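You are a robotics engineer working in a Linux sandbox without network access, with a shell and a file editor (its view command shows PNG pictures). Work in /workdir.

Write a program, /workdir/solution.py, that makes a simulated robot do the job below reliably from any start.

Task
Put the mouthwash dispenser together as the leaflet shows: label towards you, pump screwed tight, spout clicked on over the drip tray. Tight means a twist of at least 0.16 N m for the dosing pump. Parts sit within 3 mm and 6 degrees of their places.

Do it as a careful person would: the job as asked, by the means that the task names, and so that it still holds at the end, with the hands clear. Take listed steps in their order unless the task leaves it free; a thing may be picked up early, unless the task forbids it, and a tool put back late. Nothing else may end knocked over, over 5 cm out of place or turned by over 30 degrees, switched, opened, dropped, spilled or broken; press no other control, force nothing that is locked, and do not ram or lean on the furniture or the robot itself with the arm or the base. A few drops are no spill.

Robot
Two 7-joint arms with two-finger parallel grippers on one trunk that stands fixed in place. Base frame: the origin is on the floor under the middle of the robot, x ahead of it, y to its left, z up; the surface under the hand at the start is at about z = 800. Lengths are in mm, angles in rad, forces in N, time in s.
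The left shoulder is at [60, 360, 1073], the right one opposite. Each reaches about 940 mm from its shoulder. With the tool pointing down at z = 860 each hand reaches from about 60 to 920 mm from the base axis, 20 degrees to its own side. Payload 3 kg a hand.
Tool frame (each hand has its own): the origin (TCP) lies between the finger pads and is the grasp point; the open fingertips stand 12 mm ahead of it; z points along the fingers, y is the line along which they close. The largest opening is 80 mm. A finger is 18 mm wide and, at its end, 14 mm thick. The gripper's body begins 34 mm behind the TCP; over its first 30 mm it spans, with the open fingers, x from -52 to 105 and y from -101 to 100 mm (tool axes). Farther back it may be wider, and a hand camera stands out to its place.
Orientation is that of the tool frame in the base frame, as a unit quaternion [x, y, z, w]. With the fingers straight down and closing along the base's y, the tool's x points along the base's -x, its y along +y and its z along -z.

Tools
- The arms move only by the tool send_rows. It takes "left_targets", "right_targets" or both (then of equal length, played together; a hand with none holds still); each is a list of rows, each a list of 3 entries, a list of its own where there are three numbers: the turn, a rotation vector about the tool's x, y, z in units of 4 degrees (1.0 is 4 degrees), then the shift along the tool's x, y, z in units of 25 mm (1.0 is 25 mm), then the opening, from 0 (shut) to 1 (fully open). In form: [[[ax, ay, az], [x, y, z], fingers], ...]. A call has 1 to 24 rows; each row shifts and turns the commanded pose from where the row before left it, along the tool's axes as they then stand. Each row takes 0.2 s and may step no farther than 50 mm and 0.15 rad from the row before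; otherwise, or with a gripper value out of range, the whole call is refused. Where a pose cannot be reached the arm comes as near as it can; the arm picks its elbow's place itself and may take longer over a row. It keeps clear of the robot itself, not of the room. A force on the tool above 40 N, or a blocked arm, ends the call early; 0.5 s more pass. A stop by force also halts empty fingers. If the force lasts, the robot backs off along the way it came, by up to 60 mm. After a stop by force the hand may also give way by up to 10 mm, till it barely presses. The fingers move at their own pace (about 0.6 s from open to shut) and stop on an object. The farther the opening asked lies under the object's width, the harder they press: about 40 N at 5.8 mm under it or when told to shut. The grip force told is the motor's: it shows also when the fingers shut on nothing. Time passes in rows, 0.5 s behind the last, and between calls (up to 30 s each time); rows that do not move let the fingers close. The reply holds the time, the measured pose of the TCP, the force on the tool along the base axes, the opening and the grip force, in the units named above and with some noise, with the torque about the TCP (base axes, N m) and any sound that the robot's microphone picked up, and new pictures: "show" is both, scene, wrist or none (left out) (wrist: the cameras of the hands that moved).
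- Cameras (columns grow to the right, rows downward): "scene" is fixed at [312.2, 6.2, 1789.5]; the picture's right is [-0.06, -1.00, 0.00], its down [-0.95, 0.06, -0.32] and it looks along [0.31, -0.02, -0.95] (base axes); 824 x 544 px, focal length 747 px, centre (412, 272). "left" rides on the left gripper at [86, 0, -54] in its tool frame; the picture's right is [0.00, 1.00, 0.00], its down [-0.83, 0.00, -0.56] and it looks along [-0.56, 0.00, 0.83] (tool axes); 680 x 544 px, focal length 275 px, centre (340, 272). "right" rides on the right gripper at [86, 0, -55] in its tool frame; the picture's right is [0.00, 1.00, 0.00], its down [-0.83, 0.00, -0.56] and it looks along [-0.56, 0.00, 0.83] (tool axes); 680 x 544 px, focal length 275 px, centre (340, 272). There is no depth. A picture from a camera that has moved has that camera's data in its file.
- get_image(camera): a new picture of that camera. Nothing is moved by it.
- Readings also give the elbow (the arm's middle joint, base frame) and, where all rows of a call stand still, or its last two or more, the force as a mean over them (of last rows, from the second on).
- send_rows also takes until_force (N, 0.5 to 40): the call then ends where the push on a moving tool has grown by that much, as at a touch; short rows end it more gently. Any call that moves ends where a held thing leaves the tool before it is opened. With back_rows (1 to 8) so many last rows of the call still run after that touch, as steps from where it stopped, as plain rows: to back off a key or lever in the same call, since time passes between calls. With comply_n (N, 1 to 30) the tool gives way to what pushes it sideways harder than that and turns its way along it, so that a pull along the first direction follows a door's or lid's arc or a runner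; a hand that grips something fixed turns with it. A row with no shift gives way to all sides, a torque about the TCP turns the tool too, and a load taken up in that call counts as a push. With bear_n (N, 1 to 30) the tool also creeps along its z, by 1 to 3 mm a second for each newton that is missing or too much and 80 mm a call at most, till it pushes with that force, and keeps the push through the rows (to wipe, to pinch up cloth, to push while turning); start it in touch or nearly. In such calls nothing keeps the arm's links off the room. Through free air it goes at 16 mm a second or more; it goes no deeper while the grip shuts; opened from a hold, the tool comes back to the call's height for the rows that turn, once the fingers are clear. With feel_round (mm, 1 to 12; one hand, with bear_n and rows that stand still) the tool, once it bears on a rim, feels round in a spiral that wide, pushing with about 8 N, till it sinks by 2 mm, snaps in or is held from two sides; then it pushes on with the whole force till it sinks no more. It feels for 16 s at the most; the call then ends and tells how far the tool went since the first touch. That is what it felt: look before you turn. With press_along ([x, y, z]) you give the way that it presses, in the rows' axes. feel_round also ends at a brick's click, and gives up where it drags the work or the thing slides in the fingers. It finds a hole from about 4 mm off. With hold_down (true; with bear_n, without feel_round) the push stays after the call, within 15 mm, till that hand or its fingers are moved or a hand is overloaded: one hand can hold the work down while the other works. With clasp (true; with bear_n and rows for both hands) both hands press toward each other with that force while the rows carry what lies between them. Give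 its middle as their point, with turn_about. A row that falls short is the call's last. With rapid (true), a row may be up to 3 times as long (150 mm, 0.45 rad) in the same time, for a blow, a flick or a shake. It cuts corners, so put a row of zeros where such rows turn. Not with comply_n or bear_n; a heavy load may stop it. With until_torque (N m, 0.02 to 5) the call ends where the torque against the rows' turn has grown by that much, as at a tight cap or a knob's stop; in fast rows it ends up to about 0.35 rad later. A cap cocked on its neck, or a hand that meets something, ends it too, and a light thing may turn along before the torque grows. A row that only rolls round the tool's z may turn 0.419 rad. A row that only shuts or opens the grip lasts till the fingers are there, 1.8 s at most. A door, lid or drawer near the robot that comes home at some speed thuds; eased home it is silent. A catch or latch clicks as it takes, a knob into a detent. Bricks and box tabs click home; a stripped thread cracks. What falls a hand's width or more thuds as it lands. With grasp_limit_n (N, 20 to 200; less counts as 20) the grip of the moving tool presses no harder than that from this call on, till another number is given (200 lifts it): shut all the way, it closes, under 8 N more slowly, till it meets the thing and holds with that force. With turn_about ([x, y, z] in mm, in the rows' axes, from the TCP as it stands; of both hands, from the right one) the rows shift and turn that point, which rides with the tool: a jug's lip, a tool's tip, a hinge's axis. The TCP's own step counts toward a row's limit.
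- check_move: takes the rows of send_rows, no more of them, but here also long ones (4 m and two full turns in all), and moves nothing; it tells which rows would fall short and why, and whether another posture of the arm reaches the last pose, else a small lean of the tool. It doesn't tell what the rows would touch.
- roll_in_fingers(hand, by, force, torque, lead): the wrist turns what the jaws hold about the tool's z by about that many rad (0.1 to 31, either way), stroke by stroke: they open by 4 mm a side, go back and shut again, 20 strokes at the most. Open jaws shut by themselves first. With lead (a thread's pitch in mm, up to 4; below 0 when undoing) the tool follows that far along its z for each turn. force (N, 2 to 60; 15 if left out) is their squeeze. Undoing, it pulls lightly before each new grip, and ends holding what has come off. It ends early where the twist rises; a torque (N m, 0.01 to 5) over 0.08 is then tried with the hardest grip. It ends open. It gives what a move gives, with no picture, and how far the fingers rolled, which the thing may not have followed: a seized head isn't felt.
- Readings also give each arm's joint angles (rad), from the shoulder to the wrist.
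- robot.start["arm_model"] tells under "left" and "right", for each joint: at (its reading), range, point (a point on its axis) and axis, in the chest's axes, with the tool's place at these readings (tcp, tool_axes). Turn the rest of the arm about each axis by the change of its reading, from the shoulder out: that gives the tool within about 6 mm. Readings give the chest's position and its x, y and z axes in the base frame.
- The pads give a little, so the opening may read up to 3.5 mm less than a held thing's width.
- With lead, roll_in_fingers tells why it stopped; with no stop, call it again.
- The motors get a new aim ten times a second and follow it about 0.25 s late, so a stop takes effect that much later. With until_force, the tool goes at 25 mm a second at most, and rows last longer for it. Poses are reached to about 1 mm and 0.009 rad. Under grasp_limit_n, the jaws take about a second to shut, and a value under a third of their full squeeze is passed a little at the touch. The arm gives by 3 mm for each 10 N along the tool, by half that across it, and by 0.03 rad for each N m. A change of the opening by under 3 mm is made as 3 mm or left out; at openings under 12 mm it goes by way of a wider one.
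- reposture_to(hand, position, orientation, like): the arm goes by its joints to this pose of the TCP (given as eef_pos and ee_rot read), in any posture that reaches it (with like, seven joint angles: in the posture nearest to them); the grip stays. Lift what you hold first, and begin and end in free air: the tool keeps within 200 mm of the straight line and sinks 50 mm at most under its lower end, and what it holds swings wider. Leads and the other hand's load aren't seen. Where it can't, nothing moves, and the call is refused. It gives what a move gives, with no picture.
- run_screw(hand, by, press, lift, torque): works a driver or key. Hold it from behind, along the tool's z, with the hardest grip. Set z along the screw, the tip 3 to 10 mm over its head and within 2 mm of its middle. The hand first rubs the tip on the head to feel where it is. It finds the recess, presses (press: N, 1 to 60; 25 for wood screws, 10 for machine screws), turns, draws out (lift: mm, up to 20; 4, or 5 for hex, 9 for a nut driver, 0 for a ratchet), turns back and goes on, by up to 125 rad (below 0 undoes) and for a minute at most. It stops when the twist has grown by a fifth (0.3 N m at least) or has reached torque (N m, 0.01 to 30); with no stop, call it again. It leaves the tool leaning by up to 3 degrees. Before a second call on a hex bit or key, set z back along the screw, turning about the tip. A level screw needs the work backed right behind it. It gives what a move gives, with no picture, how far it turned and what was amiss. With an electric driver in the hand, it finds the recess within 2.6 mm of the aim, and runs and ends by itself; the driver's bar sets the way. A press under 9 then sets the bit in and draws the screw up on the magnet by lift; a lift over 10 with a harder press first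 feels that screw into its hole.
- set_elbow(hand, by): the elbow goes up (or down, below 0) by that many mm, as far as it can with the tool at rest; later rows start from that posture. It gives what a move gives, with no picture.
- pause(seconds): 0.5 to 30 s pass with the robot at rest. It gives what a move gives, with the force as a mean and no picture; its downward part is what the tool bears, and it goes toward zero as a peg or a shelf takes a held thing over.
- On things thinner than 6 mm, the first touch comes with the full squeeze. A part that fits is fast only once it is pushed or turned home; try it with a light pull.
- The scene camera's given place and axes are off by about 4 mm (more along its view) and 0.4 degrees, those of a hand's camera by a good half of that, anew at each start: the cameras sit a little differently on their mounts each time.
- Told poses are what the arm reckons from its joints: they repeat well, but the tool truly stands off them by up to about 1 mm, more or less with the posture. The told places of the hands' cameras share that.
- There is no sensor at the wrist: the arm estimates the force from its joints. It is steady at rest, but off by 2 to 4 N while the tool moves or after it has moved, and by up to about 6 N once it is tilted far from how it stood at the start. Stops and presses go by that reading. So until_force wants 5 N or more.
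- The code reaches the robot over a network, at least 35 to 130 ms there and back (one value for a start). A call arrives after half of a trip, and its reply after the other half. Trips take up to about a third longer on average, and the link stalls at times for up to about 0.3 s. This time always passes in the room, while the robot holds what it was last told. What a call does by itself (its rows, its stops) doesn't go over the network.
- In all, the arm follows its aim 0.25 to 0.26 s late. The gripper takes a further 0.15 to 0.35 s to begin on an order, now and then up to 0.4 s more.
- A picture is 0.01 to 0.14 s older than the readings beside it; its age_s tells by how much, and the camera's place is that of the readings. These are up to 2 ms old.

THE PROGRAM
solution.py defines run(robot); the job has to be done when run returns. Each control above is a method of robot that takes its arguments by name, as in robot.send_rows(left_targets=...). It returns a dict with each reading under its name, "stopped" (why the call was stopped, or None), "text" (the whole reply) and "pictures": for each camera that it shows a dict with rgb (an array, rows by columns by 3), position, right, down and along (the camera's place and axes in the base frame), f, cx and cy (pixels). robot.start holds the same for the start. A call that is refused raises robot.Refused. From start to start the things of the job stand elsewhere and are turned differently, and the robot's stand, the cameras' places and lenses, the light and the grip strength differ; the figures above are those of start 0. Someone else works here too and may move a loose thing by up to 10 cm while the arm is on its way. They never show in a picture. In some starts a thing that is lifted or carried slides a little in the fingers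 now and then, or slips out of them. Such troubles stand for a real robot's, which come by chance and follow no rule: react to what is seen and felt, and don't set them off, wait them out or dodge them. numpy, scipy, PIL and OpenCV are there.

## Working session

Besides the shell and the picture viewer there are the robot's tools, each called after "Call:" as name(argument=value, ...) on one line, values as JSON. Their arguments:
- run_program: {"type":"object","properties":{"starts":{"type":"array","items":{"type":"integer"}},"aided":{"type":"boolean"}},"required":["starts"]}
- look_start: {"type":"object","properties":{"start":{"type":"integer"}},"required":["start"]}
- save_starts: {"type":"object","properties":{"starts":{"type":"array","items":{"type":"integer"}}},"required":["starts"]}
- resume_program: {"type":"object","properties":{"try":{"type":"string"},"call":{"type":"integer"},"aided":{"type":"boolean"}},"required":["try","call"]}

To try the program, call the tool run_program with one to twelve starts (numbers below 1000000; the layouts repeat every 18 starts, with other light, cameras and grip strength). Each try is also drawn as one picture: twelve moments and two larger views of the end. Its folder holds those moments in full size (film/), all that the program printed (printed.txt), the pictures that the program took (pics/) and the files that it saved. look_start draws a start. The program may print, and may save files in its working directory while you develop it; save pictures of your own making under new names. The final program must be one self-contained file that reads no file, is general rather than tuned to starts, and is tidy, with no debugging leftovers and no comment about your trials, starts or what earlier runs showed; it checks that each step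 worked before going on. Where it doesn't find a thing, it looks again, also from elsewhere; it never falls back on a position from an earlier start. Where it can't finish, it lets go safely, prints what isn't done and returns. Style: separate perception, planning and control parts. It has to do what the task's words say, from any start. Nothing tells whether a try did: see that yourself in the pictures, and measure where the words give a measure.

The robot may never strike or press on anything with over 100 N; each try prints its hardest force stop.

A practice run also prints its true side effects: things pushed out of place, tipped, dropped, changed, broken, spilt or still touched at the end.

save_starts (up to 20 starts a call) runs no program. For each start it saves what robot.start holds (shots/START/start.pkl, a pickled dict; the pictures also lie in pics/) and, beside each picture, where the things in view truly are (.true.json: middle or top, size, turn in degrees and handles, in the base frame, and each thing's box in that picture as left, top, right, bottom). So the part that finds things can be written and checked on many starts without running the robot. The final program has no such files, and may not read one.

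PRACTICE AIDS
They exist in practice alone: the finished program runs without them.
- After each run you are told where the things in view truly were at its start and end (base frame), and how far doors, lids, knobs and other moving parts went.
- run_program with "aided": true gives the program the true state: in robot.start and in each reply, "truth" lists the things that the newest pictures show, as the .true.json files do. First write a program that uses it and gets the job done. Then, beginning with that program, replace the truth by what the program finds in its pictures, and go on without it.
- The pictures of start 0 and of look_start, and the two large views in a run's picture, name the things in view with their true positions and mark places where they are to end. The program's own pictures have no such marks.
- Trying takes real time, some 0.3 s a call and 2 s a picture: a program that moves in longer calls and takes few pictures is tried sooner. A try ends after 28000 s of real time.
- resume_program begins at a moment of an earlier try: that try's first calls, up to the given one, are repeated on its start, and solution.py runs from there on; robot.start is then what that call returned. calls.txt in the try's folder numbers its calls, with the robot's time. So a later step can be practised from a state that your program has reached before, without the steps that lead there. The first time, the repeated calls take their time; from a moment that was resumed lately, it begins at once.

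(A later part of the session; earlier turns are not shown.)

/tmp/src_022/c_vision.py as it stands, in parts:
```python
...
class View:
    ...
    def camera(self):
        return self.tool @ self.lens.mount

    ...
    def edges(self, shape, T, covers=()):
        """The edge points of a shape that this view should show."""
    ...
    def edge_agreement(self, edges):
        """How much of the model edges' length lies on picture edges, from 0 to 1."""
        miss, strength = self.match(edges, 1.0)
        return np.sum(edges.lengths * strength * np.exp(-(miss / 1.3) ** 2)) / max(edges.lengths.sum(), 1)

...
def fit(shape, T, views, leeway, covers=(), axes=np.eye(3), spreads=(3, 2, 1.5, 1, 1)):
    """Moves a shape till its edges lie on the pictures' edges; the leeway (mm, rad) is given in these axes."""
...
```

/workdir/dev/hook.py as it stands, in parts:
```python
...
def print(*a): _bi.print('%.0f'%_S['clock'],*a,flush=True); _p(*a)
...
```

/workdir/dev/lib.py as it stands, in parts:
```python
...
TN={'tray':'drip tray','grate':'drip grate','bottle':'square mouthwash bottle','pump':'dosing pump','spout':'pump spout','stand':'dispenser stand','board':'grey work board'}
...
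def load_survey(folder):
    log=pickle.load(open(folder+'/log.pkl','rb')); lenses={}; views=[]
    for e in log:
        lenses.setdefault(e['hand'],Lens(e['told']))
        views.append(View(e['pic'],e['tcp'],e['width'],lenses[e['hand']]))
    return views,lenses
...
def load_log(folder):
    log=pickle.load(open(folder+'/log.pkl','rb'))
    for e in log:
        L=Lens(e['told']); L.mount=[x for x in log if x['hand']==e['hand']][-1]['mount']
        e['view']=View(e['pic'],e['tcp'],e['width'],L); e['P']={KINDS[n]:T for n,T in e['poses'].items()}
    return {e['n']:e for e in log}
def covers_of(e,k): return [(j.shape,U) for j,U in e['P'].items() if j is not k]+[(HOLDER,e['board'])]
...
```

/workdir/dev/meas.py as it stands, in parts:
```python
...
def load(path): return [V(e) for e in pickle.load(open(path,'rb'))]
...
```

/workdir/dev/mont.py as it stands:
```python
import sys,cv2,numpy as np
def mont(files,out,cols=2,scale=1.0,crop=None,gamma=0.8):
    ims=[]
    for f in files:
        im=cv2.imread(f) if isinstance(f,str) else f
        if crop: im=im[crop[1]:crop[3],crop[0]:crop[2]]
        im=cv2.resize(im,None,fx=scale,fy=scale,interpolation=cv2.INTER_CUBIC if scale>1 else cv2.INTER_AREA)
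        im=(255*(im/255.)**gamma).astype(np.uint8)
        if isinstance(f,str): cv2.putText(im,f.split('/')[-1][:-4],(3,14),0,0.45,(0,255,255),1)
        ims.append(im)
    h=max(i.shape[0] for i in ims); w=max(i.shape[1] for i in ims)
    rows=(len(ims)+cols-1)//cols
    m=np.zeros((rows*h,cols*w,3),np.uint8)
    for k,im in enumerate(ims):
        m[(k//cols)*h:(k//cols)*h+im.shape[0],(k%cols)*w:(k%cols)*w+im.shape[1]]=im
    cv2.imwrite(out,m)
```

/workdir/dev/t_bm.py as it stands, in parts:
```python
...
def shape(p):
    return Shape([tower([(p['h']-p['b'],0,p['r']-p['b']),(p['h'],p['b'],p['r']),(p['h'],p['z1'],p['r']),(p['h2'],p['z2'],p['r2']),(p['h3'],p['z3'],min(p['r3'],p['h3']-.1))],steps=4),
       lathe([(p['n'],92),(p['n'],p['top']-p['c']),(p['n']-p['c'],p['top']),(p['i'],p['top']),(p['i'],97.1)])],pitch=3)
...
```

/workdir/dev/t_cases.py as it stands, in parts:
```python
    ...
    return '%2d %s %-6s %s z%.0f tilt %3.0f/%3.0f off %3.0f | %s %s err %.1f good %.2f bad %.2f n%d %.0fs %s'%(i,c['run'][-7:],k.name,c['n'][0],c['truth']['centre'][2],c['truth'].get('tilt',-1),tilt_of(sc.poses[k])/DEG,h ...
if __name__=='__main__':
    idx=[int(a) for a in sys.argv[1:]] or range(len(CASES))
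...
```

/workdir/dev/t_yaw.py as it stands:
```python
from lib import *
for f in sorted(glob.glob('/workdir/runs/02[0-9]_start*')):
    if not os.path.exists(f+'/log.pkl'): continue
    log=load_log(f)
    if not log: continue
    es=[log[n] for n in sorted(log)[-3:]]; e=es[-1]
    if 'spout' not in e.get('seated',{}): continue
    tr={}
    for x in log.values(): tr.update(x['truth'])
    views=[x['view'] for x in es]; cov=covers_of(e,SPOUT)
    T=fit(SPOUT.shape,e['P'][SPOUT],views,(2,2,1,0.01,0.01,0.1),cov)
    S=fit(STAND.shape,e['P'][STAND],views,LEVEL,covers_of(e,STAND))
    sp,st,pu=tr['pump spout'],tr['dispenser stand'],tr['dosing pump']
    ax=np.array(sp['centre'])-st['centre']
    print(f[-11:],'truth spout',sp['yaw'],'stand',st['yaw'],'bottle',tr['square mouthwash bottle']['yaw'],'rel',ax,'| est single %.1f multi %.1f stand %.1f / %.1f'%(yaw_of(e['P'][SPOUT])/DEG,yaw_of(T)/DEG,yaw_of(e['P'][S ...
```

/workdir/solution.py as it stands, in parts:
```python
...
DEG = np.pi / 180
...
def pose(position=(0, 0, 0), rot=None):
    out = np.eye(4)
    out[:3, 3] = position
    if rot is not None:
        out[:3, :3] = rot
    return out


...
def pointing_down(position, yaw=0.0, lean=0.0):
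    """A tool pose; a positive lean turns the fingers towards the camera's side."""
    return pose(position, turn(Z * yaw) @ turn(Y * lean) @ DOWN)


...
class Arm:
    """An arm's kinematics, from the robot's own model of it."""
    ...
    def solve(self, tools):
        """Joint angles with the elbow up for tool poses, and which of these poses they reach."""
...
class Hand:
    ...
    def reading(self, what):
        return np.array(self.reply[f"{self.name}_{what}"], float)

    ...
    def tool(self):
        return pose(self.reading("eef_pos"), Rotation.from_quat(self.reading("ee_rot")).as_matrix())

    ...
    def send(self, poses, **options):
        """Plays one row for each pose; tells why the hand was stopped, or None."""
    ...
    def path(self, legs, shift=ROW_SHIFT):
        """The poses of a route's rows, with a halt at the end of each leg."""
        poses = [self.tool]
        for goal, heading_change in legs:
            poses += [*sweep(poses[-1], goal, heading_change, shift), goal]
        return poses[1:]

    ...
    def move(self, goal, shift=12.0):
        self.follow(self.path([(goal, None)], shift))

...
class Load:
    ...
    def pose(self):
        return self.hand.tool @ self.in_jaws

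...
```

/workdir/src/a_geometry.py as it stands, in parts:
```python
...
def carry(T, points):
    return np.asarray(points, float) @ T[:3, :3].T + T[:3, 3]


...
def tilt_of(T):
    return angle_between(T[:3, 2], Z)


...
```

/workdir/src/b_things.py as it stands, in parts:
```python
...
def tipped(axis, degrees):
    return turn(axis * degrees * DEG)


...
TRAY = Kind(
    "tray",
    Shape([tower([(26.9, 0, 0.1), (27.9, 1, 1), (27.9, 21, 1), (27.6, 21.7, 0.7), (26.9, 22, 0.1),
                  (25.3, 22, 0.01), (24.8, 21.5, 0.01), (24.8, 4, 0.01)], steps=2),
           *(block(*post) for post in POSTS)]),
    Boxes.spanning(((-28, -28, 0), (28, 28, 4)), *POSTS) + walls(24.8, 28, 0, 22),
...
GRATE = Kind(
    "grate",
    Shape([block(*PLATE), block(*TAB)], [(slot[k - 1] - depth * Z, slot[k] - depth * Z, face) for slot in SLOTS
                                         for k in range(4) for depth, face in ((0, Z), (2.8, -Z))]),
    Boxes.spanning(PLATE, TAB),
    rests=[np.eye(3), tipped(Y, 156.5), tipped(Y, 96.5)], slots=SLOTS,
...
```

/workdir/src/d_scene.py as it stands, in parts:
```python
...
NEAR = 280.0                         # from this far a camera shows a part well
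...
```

```bash
cd /workdir; export OMP_NUM_THREADS=1; sed -n 150,160p runs/023_start88/calls.txt | cut -c1-250; ls runs/023_start88/pics | head -4; cat runs/023_start88/pics/$(ls runs/023_start88/pics | grep json | sed -n 20p) | head -c 600; echo; python - <<'E'
import pickle,numpy as np
np.set_printoptions(precision=2,suppress=True,linewidth=200)
d=pickle.load(open('/workdir/shots/0/start.pkl','rb'))
for h in ('left','right'):
    m=d['arm_model'][h]; print(h); print(np.array(m['range']).T); print(np.array(m['axis'])); print(np.array(m['point']))
E
sed -i 's/runs\/02\[0-9\]_start/runs\/023_start/' dev/t_yaw.py; python dev/t_yaw.py;  t(){ awk -v a=$2 -v b=$3 '$1>=a && $1<=b' runs/023_start$1/trace.txt | cut -c1-200; }; t 90 310 346; t 94 280 313
```

```text
150 274.8 s send_rows
151 279.0 s send_rows
152 279.9 s send_rows
153 281.0 s send_rows
154 282.9 s send_rows
155 284.2 s send_rows
156 284.3 s check_move
157 288.5 s send_rows
158 289.2 s send_rows
159 290.5 s send_rows
160 290.6 s check_move
000_left.json
000_left.png
000_right.json
000_right.png
{"position": [694.4, -253.4, 980.0], "right": [-0.7709, 0.6271, -0.1113], "down": [0.5892, 0.7685, 0.2493], "along": [0.242, 0.1266, -0.962], "f": 275.2, "cx": 340.0, "cy": 272.0, "age_s": 0.094}
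left
[[-2.86 -1.73 -2.86  0.1  -2.86 -0.58 -3.65]
 [ 2.86  1.73  2.86  3.04  2.86  3.12  2.08]]
[[ 0.    0.   -1.  ]
 [ 0.12  0.99  0.  ]
 [-0.06  0.01 -1.  ]
 [ 0.18  0.98 -0.  ]
 [-0.9   0.17  0.4 ]
 [ 0.19  0.98 -0.  ]
 [-0.    0.    1.  ]]
[[ 60.  360.    0. ]
 [ 60.  360.    0. ]
 [ 79.1 357.6 315.4]
 [160.  342.5 310.4]
 [538.6 271.3 233.7]
 [538.6 271.3 233.7]
 [625.1 254.9 126.8]]
right
[[-2.86 -1.73 -2.86  0.1  -2.86 -0.58 -3.65]
 [ 2.86  1.73  2.86  3.04  2.86  3.12  2.08]]
[[ 0.    0.    1.  ]
 [-0.13  0.99  0.  ]
 [-0.12 -0.02  0.99]
 [-0.23  0.97 -0.01]
 [ 0.9   0.21 -0.39]
 [-0.22  0.97 -0.  ]
 [ 0.   -0.   -1.  ]]
[[  60.  -360.     0. ]
 [  60.  -360.     0. ]
 [  21.3 -365.1  313.6]
 [ 100.9 -346.2  323.7]
 [ 476.9 -258.7  251.2]
 [ 476.9 -258.7  251.2]
 [ 562.7 -239.1  144.2]]
023_start84 truth spout -90.0 stand -90.0 bottle -90.0 rel [  0.   9. 129.] | est single -91.1 multi -89.6 stand 0.0 / 0.0 off [ -0.3   9.3 150.5]
023_start85 truth spout -90.0 stand -90.0 bottle -89.0 rel [  0.   9. 129.] | est single -90.9 multi -90.7 stand -0.1 / -0.1 off [ -0.8   9.5 150.2]
023_start86 truth spout -91.0 stand -90.0 bottle -89.0 rel [  0.   9. 129.] | est single -91.3 multi -91.3 stand -0.1 / -0.1 off [ -0.6   8.8 150.6]
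023_start87 truth spout -89.0 stand -90.0 bottle -90.0 rel [  0.   9. 129.] | est single -89.5 multi -89.3 stand -0.1 / -0.1 off [ -0.6   9.2 150.5]
023_start88 truth spout -90.0 stand -90.0 bottle -90.0 rel [  0.   8. 129.] | est single -90.8 multi -90.8 stand -0.0 / -0.1 off [ -0.6   7.6 150.7]
023_start89 truth spout -93.0 stand -90.0 bottle -89.0 rel [ -1.   9. 129.] | est single -90.6 multi -92.7 stand 0.0 / 0.0 off [ -1.    9.1 149.8]
023_start90 truth spout -91.0 stand -90.0 bottle -89.0 rel [  0.   9. 129.] | est single -89.5 multi -89.9 stand 0.2 / 0.1 off [ -0.4   8.8 150. ]
023_start91 truth spout -90.0 stand -90.0 bottle -89.0 rel [  0.   9. 129.] | est single -90.3 multi -89.4 stand 0.1 / 0.0 off [ -0.    8.5 150.8]
023_start93 truth spout -91.0 stand -90.0 bottle -89.0 rel [ -1.   9. 129.] | est single -91.7 multi -91.3 stand -0.0 / 0.0 off [ -0.2   8.8 149.4]
023_start94 truth spout -90.0 stand -90.0 bottle -90.0 rel [ -1.   8. 129.] | est single -90.6 multi -89.8 stand 0.0 / -0.1 off [ -0.3   8.7 149.9]
  310    jaws 0 -> 51.5
  312   look 36 l [626.6 159.1 908.3] head 157 lean 1 | stand 0.71 [ 0.2 -0.3  0. ], spout 0.85 [ 0.9  0.6 -0.4], tray 0.67, grate 0.74, bottle 0.86 [ 0.2  0.  -0.1]
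  312    plan bottle 1 holds; lS 0.0(0.0 w52)
  316 SEAT bottle
  316   look 37 l [599.6  75.3 944.7] head -179 lean 1 | stand 0.72 [ 0.1 -0.1  0.1], tray 0.58, grate 0.77, bottle 0.84 [ 0.   0.5 -0.6]
  322    stop: the force on the tool changed by as much as w  [599.5  75.4 928.6] F [-0.4 -0.4  0.9] w 51.5
  323    stop: the force on the tool changed by as much as w  [599.5  75.5 928.5] F [-0.3  0.1 -1.1] w 51.5
  323    off seat bottle 0.1 23.5 0.4
  342    feel_round [597.   76.9 904.9]
  342    off seat bottle 1.8 -0.1 2.3
  343    off seat bottle 1.9 -0.3 2.3
  345    jaws 62 -> 61.3
  346 Setback: the left hand fell short by 9 mm.
  346 TAKE pump
  346    plan pump 9 holds; rp 19.7(6.2 w35), rp 19.7(6.2 w35), rp 19.7(6.2 w35), rp 21.8(7.2 w35)
  280   look 33 r [700.5 -32.3 987. ] head 93 lean 60 | bottle 0.36, pump 0.64 [ 0.1  0.3 -0.3]
  289    stop: the force on the tool changed by as much as w  [701.  -32.6 947.5] F [-1.8  3.4 -0.2] w 34.6
  291    stop: the force on the tool changed by as much as w  [700.7 -32.5 946.6] F [-0.7  1.4 -1.6] w 34.6
  291    off seat pump 0.2 6.0 0.1
  308    feel_round [699.2 -32.9 940.2]
  308    off seat pump 1.0 -0.5 0.5
  310    off seat pump 1.4 -0.9 0.5
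  311    jaws 45 -> 44.5
  313 Setback: the right hand fell short by 8 mm.
  313 TIGHTEN
```

```bash
cd /workdir; export OMP_NUM_THREADS=1; awk '$2>=505 && $2<=513' runs/023_start88/calls.txt; cat src/*.py > solution.py; cat >> solution.py <<'E'

def run(robot):
    np.set_printoptions(precision=2,suppress=True,linewidth=200)
    h=robot.start
    for n in ('left','right'): print(n,h[n+'_joint angles'],h[n+'_elbow'],h[n+'_eef_pos'])
    r=robot.send_rows(right_targets=[[[0,0,0],[0,0,-1],0.6]]*5,show='both'); 
    if 'arm_model' not in robot.start: print('no model', list(robot.start)); 
    q=np.array(r['right_joint angles']); print(q,r['right_elbow'],r['right_eef_pos'],r['clock'])
    import pickle
    d=robot.start
    T=pose(r['right_eef_pos'],Rotation.from_quat(r['right_ee_rot']).as_matrix())
    arm=Arm('right',d); like=arm.solve(T[None])[0][0]; print('like',like)
    r=robot.reposture_to(hand='right',position=r['right_eef_pos'],orientation=r['right_ee_rot'],like=like.tolist())
    print(r['text']); 
    r=robot.send_rows(right_targets=[[[0,0,0],[0,0,0],0.6]]*5,show='both'); print(r['right_joint angles'],r['right_eef_pos'],r['clock'])
E
```

```text
209 506.5 s roll_in_fingers
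210 507.8 s send_rows
211 509.9 s send_rows
212 510.9 s send_rows
213 511.8 s check_move
214 511.8 s check_move
215 511.9 s check_move
```

Call:
resume_program(try="023_start88", call=212)

```text
start 88: the program ran to its end; ended at 519 s after 3 calls; force stops 0; side effects: none; picture: runs/024_start88/film.png
truly, at the start (base frame, mm): drip tray middle [700.0, 170.0, 820.0], turned -93.0 degrees; drip grate middle [749.0, -248.0, 826.0], turned 50.0 degrees; square mouthwash bottle middle [789.0, 110.0, 865.0], turned 83.0 degrees; dosing pump middle [670.0, -315.0, 817.0], turned 7.0 degrees; pump spout middle [807.0, -372.0, 818.0], turned -44.0 degrees; dispenser stand middle [750.0, -110.0, 830.0], turned -90.0 degrees; mug middle [850.0, 420.0, 847.0], turned 0.0 degrees; grey work board middle [790.0, -110.0, 857.0], turned -90.0 degrees; glass cleaner spray trigger middle [1013.0, 365.0, 1025.0], turned to -0.0 degrees (shut 0.0, open 20.0); measuring jug middle [1020.0, 220.0, 872.0], turned 140.0 degrees
truly, at the end (base frame, mm): drip tray middle [750.0, -146.0, 834.0], turned 0.0 degrees; drip grate middle [751.0, -146.0, 849.0], turned -90.0 degrees; square mouthwash bottle middle [750.0, -74.0, 879.0], turned -91.0 degrees; dosing pump middle [750.0, -74.0, 896.0], turned -143.0 degrees; pump spout middle [807.0, -372.0, 818.0], turned -44.0 degrees; dispenser stand middle [750.0, -110.0, 830.0], turned -90.0 degrees; grey work board middle [790.0, -110.0, 857.0], turned -90.0 degrees; dispenser leaflet middle [1033.0, -110.0, 933.0], turned -90.0 degrees; measuring jug middle [1020.0, 220.0, 872.0], turned 140.0 degrees
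truly, parts that move: glass cleaner spray trigger turns from 0 (shut) to 20 (open) degrees: -0 at the start, -0 to -0 on the way, -0 at the end; bathroom cleaner spray trigger turns from 0 (shut) to 20 (open) degrees: -0 at the start, -0 to -0 on the way, -0 at the end
left [-2.293, 1.025, 2.386, 2.606, -0.635, 1.435, -0.038] [-56.0, 577.0, 1289.1] [390.3, 396.2, 1097.9]
right [2.855, -1.168, -1.812, 1.134, -1.086, 1.529, 2.07] [369.0, -367.9, 1179.2] [752.4, -79.1, 996.8]
[ 2.86 -1.22 -1.71  1.1  -1.18  1.6   2.07] [371.9, -365.8, 1170.0] [753.1, -78.9, 1008.3] 511.8
like [0.38 0.72 0.   1.17 0.02 1.25 1.65]
clock: 517.0
left_eef_pos: [390.3, 396.1, 1097.9]
left_ee_rot: [0.26, 0.966, 0.001, 0.003]
left_ft_force: [-1.2, 0.9, -1.0]
left_moment: [-0.29, -0.19, 0.15]
left_gripper_width: 36.5
left_grip_force: 0.0
left_joint angles: [-2.293, 1.025, 2.384, 2.606, -0.635, 1.435, -0.038]
left_elbow: [-55.0, 577.1, 1288.1]
right_eef_pos: [753.0, -79.4, 1007.9]
right_ee_rot: [0.593, 0.805, 0.004, -0.009]
right_ft_force: [-1.6, 1.2, -0.5]
right_moment: [-0.03, -0.05, 0.19]
right_gripper_width: 48.0
right_grip_force: 0.0
right_joint angles: [0.379, 0.716, 0.003, 1.175, 0.017, 1.253, 1.644]
right_elbow: [310.1, -260.0, 1257.1]
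chest position: [0.1, -0.2, 1073.0]
chest axes: [[1.0, 0.0, 0.0], [0.0, 1.0, 0.0001], [0.0, -0.0001, 1.0]]
[0.379, 0.714, 0.003, 1.176, 0.017, 1.251, 1.642] [753.0, -79.2, 1008.5] 518.6
```

```bash
cd /workdir; export OMP_NUM_THREADS=1; cat src/*.py > solution.py; cat >> solution.py <<'E'

def run(robot):
    np.set_printoptions(precision=2,suppress=True,linewidth=200)
    h=Hand(robot,'right'); l=Hand(robot,'left'); l.move(l.arm.home,32)
    print('left',l.reading('joint angles'),l.reading('elbow'))
    def go(T,name):
        p=h.path([(T,None)])
        for k in range(0,len(p),5):
            h.send(p[k:k+5]); print('   ',h.tool[:3,3].round(),h.reading('joint angles'),h.reading('elbow'))
        print(name,'ik',h.arm.solve(T[None])[0][0])
    A=pointing_down((720,-60,1000),60*DEG); B=pointing_down((560,-100,1000),-90*DEG,50*DEG)
    go(A,'A'); go(h.arm.home,'home'); go(A,'A'); go(B,'B'); go(h.arm.home,'home'); go(A,'A')
E
```

```text
(no output)
```

Call:
run_program(starts=[84], aided=true)

```text
start 84: the program ran to its end; ended at 44 s after 26 calls; force stops 0; side effects: none; picture: runs/025_start84/film.png
truly, at the start (base frame, mm): drip tray middle [670.0, 53.0, 820.0], turned -71.0 degrees; drip grate middle [683.0, -408.0, 818.0], turned -79.0 degrees; square mouthwash bottle middle [673.0, -44.0, 865.0], turned 10.0 degrees; dosing pump middle [513.0, -315.0, 824.0], turned 75.0 degrees; pump spout middle [572.0, 101.0, 818.0], turned -166.0 degrees; sponge middle [620.0, 620.0, 816.0]; mug middle [650.0, 420.0, 847.0], turned 0.0 degrees; bathroom cleaner spray trigger middle [773.0, 485.0, 1025.0], turned to -0.0 degrees (shut 0.0, open 20.0); dispenser stand middle [550.0, -110.0, 830.0], turned -90.0 degrees; grey work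 board middle [590.0, -110.0, 857.0], turned -90.0 degrees; cleaning check card middle [580.0, -590.0, 800.0], turned -88.0 degrees; check stamp middle [750.0, -510.0, 834.0], turned -90.0 degrees; bathroom cleaner spray middle [810.0, 485.0, 935.0], turned 0.0 degrees
truly, at the end (base frame, mm): drip tray middle [670.0, 53.0, 820.0], turned -71.0 degrees; drip grate middle [683.0, -408.0, 818.0], turned -79.0 degrees; square mouthwash bottle middle [673.0, -44.0, 865.0], turned 10.0 degrees; dosing pump middle [513.0, -315.0, 824.0], turned 75.0 degrees; pump spout middle [572.0, 101.0, 818.0], turned -166.0 degrees; dispenser leaflet middle [833.0, -110.0, 933.0], turned -90.0 degrees; grey work board middle [590.0, -110.0, 857.0], turned -90.0 degrees; dispenser stand middle [550.0, -110.0, 830.0], turned -90.0 degrees; measuring jug middle [820.0, 220.0, 872.0], turned 140.0 degrees; mug middle [650.0, 420.0, 847.0], turned 0.0 degrees; bathroom cleaner spray trigger middle [773.0, 485.0, 1025.0], turned to -0.0 degrees (shut 0.0, open 20.0); sponge middle [620.0, 620.0, 816.0]; glass cleaner spray trigger middle [813.0, 365.0, 1025.0], turned to -0.0 degrees (shut 0.0, open 20.0)
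truly, parts that move: bathroom cleaner spray trigger turns from 0 (shut) to 20 (open) degrees: -0 at the start, -0 to -0 on the way, -0 at the end; glass cleaner spray trigger turns from 0 (shut) to 20 (open) degrees: -0 at the start, -0 to -0 on the way, -0 at the end
 0.09  2.15  0.01  1.06 -0.16] [ 116.1 -344.  1394.2]
    [ 662. -123. 1028.] [ 0.23  0.34  0.17  1.72 -0.07  1.09 -0.39] [ 235.1 -305.  1342.9]
    [ 720.  -61. 1000.] [ 0.28  0.63  0.2   1.35 -0.13  1.17 -0.56] [ 297.  -275.1 1281.1]
A ik [ 0.43  0.62 -0.    1.35 -0.    1.17 -0.62]
    [ 618. -164. 1032.] [ 0.17  0.16  0.18  1.97 -0.04  1.01 -0.52] [ 187.9 -324.  1371.1]
    [ 513. -271. 1063.] [ 0.09 -0.25  0.1   2.36  0.04  1.02 -0.56] [  61.9 -351.9 1399.1]
    [ 411. -374. 1094.] [-0.02 -0.64 -0.02  2.62 -0.01  1.17 -0.58] [ -62.9 -359.  1375.9]
    [ 390. -395. 1100.] [-0.05 -0.72 -0.04  2.65 -0.04  1.21 -0.59] [ -85.  -356.1 1366. ]
home ik [-0.11 -0.71  0.    2.65 -0.    1.21 -0.63]
    [ 492. -292. 1070.] [ 0.08 -0.33  0.07  2.43  0.02  1.04 -0.55] [  34.  -356.1 1398.9]
    [ 597. -185. 1036.] [ 0.15  0.08  0.16  2.06 -0.02  1.   -0.52] [ 165.  -329.9 1381.1]
    [ 699.  -81. 1006.] [ 0.25  0.53  0.2   1.5  -0.11  1.13 -0.54] [ 277.9 -287.  1305. ]
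    [ 720.  -60. 1001.] [ 0.28  0.63  0.2   1.35 -0.13  1.17 -0.56] [ 297.8 -275.  1280. ]
A ik [ 0.43  0.62 -0.    1.35 -0.    1.17 -0.62]
    [ 688.  -69. 1000.] [ 0.24  0.47  0.19  1.64  0.1   0.97 -0.15] [ 264.9 -294.  1319.1]
    [ 654.  -77. 1001.] [0.2  0.34 0.19 1.85 0.37 0.85 0.2 ] [ 236.1 -308.  1342.9]
    [ 620.  -85. 1000.] [0.17 0.24 0.2  2.02 0.67 0.79 0.49] [ 208.9 -318.1 1361. ]
    [ 586.  -94. 1000.] [0.13 0.15 0.2  2.16 0.97 0.83 0.78] [ 185. -326. 1373.]
    [ 560. -100. 1000.] [0.11 0.1  0.19 2.25 1.17 0.89 1.04] [ 169.  -332.  1379.1]
B ik [0.3  0.1  0.   2.25 1.18 0.91 1.03]
    [ 518. -174. 1025.] [ 0.07 -0.13  0.15  2.42  0.88  0.92  0.68] [  98.  -345.1 1397. ]
    [ 475. -248. 1050.] [ 0.02 -0.35  0.09  2.52  0.56  0.99  0.31] [  30.  -352.9 1398. ]
    [ 431. -322. 1076.] [-0.01 -0.55  0.02  2.61  0.25  1.09 -0.11] [ -35.8 -357.  1385.1]
    [ 390. -396. 1100.] [-0.02 -0.71 -0.07  2.64 -0.05  1.22 -0.58] [ -83.9 -363.2 1366. ]
    [ 390. -396. 1100.] [-0.02 -0.71 -0.07  2.64 -0.05  1.22 -0.58] [ -83.9 -363.2 1366. ]
home ik [-0.11 -0.71  0.    2.65 -0.    1.21 -0.63]
    [ 493. -289. 1069.] [ 0.11 -0.32  0.04  2.42  0.02  1.04 -0.54] [  38.1 -359.1 1399. ]
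    [ 596. -186. 1039.] [ 0.19  0.08  0.13  2.05 -0.02  1.02 -0.52] [ 164.  -329.2 1381.1]
    [ 699.  -81. 1006.] [ 0.28  0.52  0.17  1.51 -0.09  1.12 -0.56] [ 275.1 -285.  1306.9]
    [ 720.  -61. 1000.] [ 0.3   0.62  0.17  1.36 -0.11  1.16 -0.56] [ 295.  -273.1 1282.1]
A ik [ 0.43  0.62 -0.    1.35 -0.    1.17 -0.62]
```

```bash
cd /workdir/dev; export OMP_NUM_THREADS=1; cat > t_flip.py <<'E'
from lib import *
from multiprocessing import Pool
FL={TRAY:pose((0,0,22),tipped(X,180)),GRATE:pose((0,0,2.8),tipped(X,180))}
def ev(k,T,v,cov):
    T=fit(k.shape,T,[v],(1.5,1.5,1.5,.05,.05,.05),cov,spreads=(2,1.5,1)); e=v.edges(k.shape,T,cov); L=e.lengths.sum(); return v.edge_agreement(e)*L,L
def one(f):
    out=[]
    if not os.path.exists(f+'/log.pkl'): return out
    log=load_log(f)
    for n,e in log.items():
        for k in FL:
            t=e['truth'].get(TN[k.name]); 
            if k not in e['P'] or not t or k.name in e.get('missing',[]): continue
            if k is TRAY and 'grate' in e.get('seated',{}): continue
            T=e['P'][k]; v=e['view']
            if np.linalg.norm(carry(T,k.shape.middle)-v.camera[:3,3])>NEAR or np.linalg.norm(carry(T,k.shape.middle)-t['centre'])>4: continue
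            if abs(tilt_of(T)/DEG-t.get('tilt',0))>60: T=T@FL[k]
            cov=covers_of(e,k)
            a,La=ev(k,T,v,cov); b,Lb=ev(k,T@FL[k],v,cov)
            if max(La,Lb)<150: continue
            out.append((k.name,f[-11:],n,e['load']==k.name,t.get('tilt',0),a,La,b,Lb))
    return out
if __name__=='__main__':
    with Pool(2) as p: R=sum(p.map(one,sorted(glob.glob('/workdir/runs/02[0123]_start*')),1),[])
    pickle.dump(R,open('/tmp/flip.pkl','wb')); print(len(R))
E
time python t_flip.py; python - <<'E'
import pickle,numpy as np
np.set_printoptions(precision=2,suppress=True,linewidth=200)
R=pickle.load(open('/tmp/flip.pkl','rb'))
for k in ('tray','grate'):
  for held in (False,True):
    for up in (True,False):
        S=[r for r in R if r[0]==k and r[3]==held and (r[4]<60)==up]
        if not S: continue
        A=np.array([r[5:] for r in S]); q=(A[:,0]-A[:,2])/(A[:,1]-A[:,3]+1e-6)
        print(k,'held' if held else 'loose','up' if up else 'down',len(S),'dL',np.percentile(A[:,1]-A[:,3],[0,10,50,100]),'q',np.percentile(q,[0,1,5,25,50,75,95,100]))
        for th in (0.2,0.25,0.3):
            m=((A[:,0]-th*A[:,1])-(A[:,2]-th*A[:,3]))/np.maximum(A[:,1],A[:,3]); print('    th',th,'margin',np.percentile(m,[0,1,5,25,50,75,95,100]))
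E
```

```text
1913
tray loose up 584 dL [ -42.17  149.45  557.43 2284.85] q [ -1.06  -0.16   0.33   0.59   0.69   0.79   1.04 989.23]
    th 0.2 margin [-0.18 -0.06  0.05  0.16  0.22  0.26  0.32  0.41]
    th 0.25 margin [-0.19 -0.07  0.04  0.14  0.2   0.24  0.3   0.38]
    th 0.3 margin [-0.2  -0.08  0.02  0.12  0.18  0.21  0.27  0.35]
tray loose down 21 dL [-938.88 -910.99 -321.84 -141.1 ] q [0.05 0.05 0.08 0.16 0.25 0.4  0.53 0.57]
    th 0.2 margin [-0.14 -0.13 -0.11 -0.08 -0.02  0.02  0.06  0.07]
    th 0.25 margin [-0.12 -0.11 -0.09 -0.06 -0.    0.04  0.08  0.09]
    th 0.3 margin [-0.1  -0.1  -0.08 -0.04  0.02  0.06  0.1   0.11]
tray held up 108 dL [-1392.37   891.38   970.09  1433.02] q [-2.    0.15  0.38  0.46  0.53  0.59  0.64  0.7 ]
    th 0.2 margin [-0.01  0.03  0.07  0.13  0.16  0.19  0.21  0.26]
    th 0.25 margin [-0.01  0.03  0.06  0.1   0.14  0.16  0.19  0.23]
    th 0.3 margin [-0.01  0.01  0.04  0.08  0.11  0.14  0.16  0.2 ]
tray held down 8 dL [-1321.68 -1229.37 -1001.31  1488.06] q [0.17 0.18 0.19 0.23 0.27 0.3  0.7  0.9 ]
    th 0.2 margin [-0.07 -0.07 -0.07 -0.05 -0.03  0.02  0.02  0.02]
    th 0.25 margin [-0.05 -0.05 -0.05 -0.03 -0.01 -0.01  0.02  0.04]
    th 0.3 margin [-0.04 -0.04 -0.04 -0.04 -0.01  0.01  0.05  0.07]
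grate loose up 1061 dL [-247.17   -0.38  114.03  542.17] q [-111.3   -10.4    -0.59    0.5     0.63    0.74    1.41  968.33]
    th 0.2 margin [-0.07 -0.01  0.    0.04  0.05  0.07  0.12  0.47]
    th 0.25 margin [-0.07 -0.01  0.    0.03  0.05  0.06  0.11  0.43]
    th 0.3 margin [-0.07 -0.01 -0.    0.03  0.04  0.06  0.11  0.4 ]
grate loose down 4 dL [-168.27 -150.75  -71.03  -10.61] q [-0.37 -0.37 -0.34 -0.2  -0.05  0.08  0.18  0.2 ]
    th 0.2 margin [-0.    0.    0.    0.    0.01  0.02  0.03  0.03]
    th 0.25 margin [0.   0.   0.   0.01 0.01 0.02 0.03 0.04]
    th 0.3 margin [0.   0.   0.   0.01 0.01 0.03 0.04 0.04]
grate held up 123 dL [-258.51   57.82  101.77  147.28] q [-0.15 -0.02  0.48  0.59  0.66  0.75  0.84  1.09]
    th 0.2 margin [0.   0.01 0.01 0.03 0.03 0.04 0.05 0.09]
    th 0.25 margin [-0.    0.01  0.01  0.02  0.03  0.03  0.04  0.11]
    th 0.3 margin [-0.    0.    0.01  0.02  0.02  0.03  0.04  0.12]
grate held down 4 dL [-257.84 -256.98 -174.8    90.86] q [-0.18 -0.18 -0.18 -0.17 -0.14  0.08  0.52  0.63]
    th 0.2 margin [0.02 0.02 0.02 0.02 0.03 0.04 0.04 0.04]
    th 0.25 margin [0.02 0.02 0.02 0.02 0.03 0.04 0.05 0.05]
    th 0.3 margin [0.02 0.02 0.02 0.02 0.04 0.05 0.05 0.05]
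real	0m48.728s
user	1m24.530s
sys	0m6.579s
```

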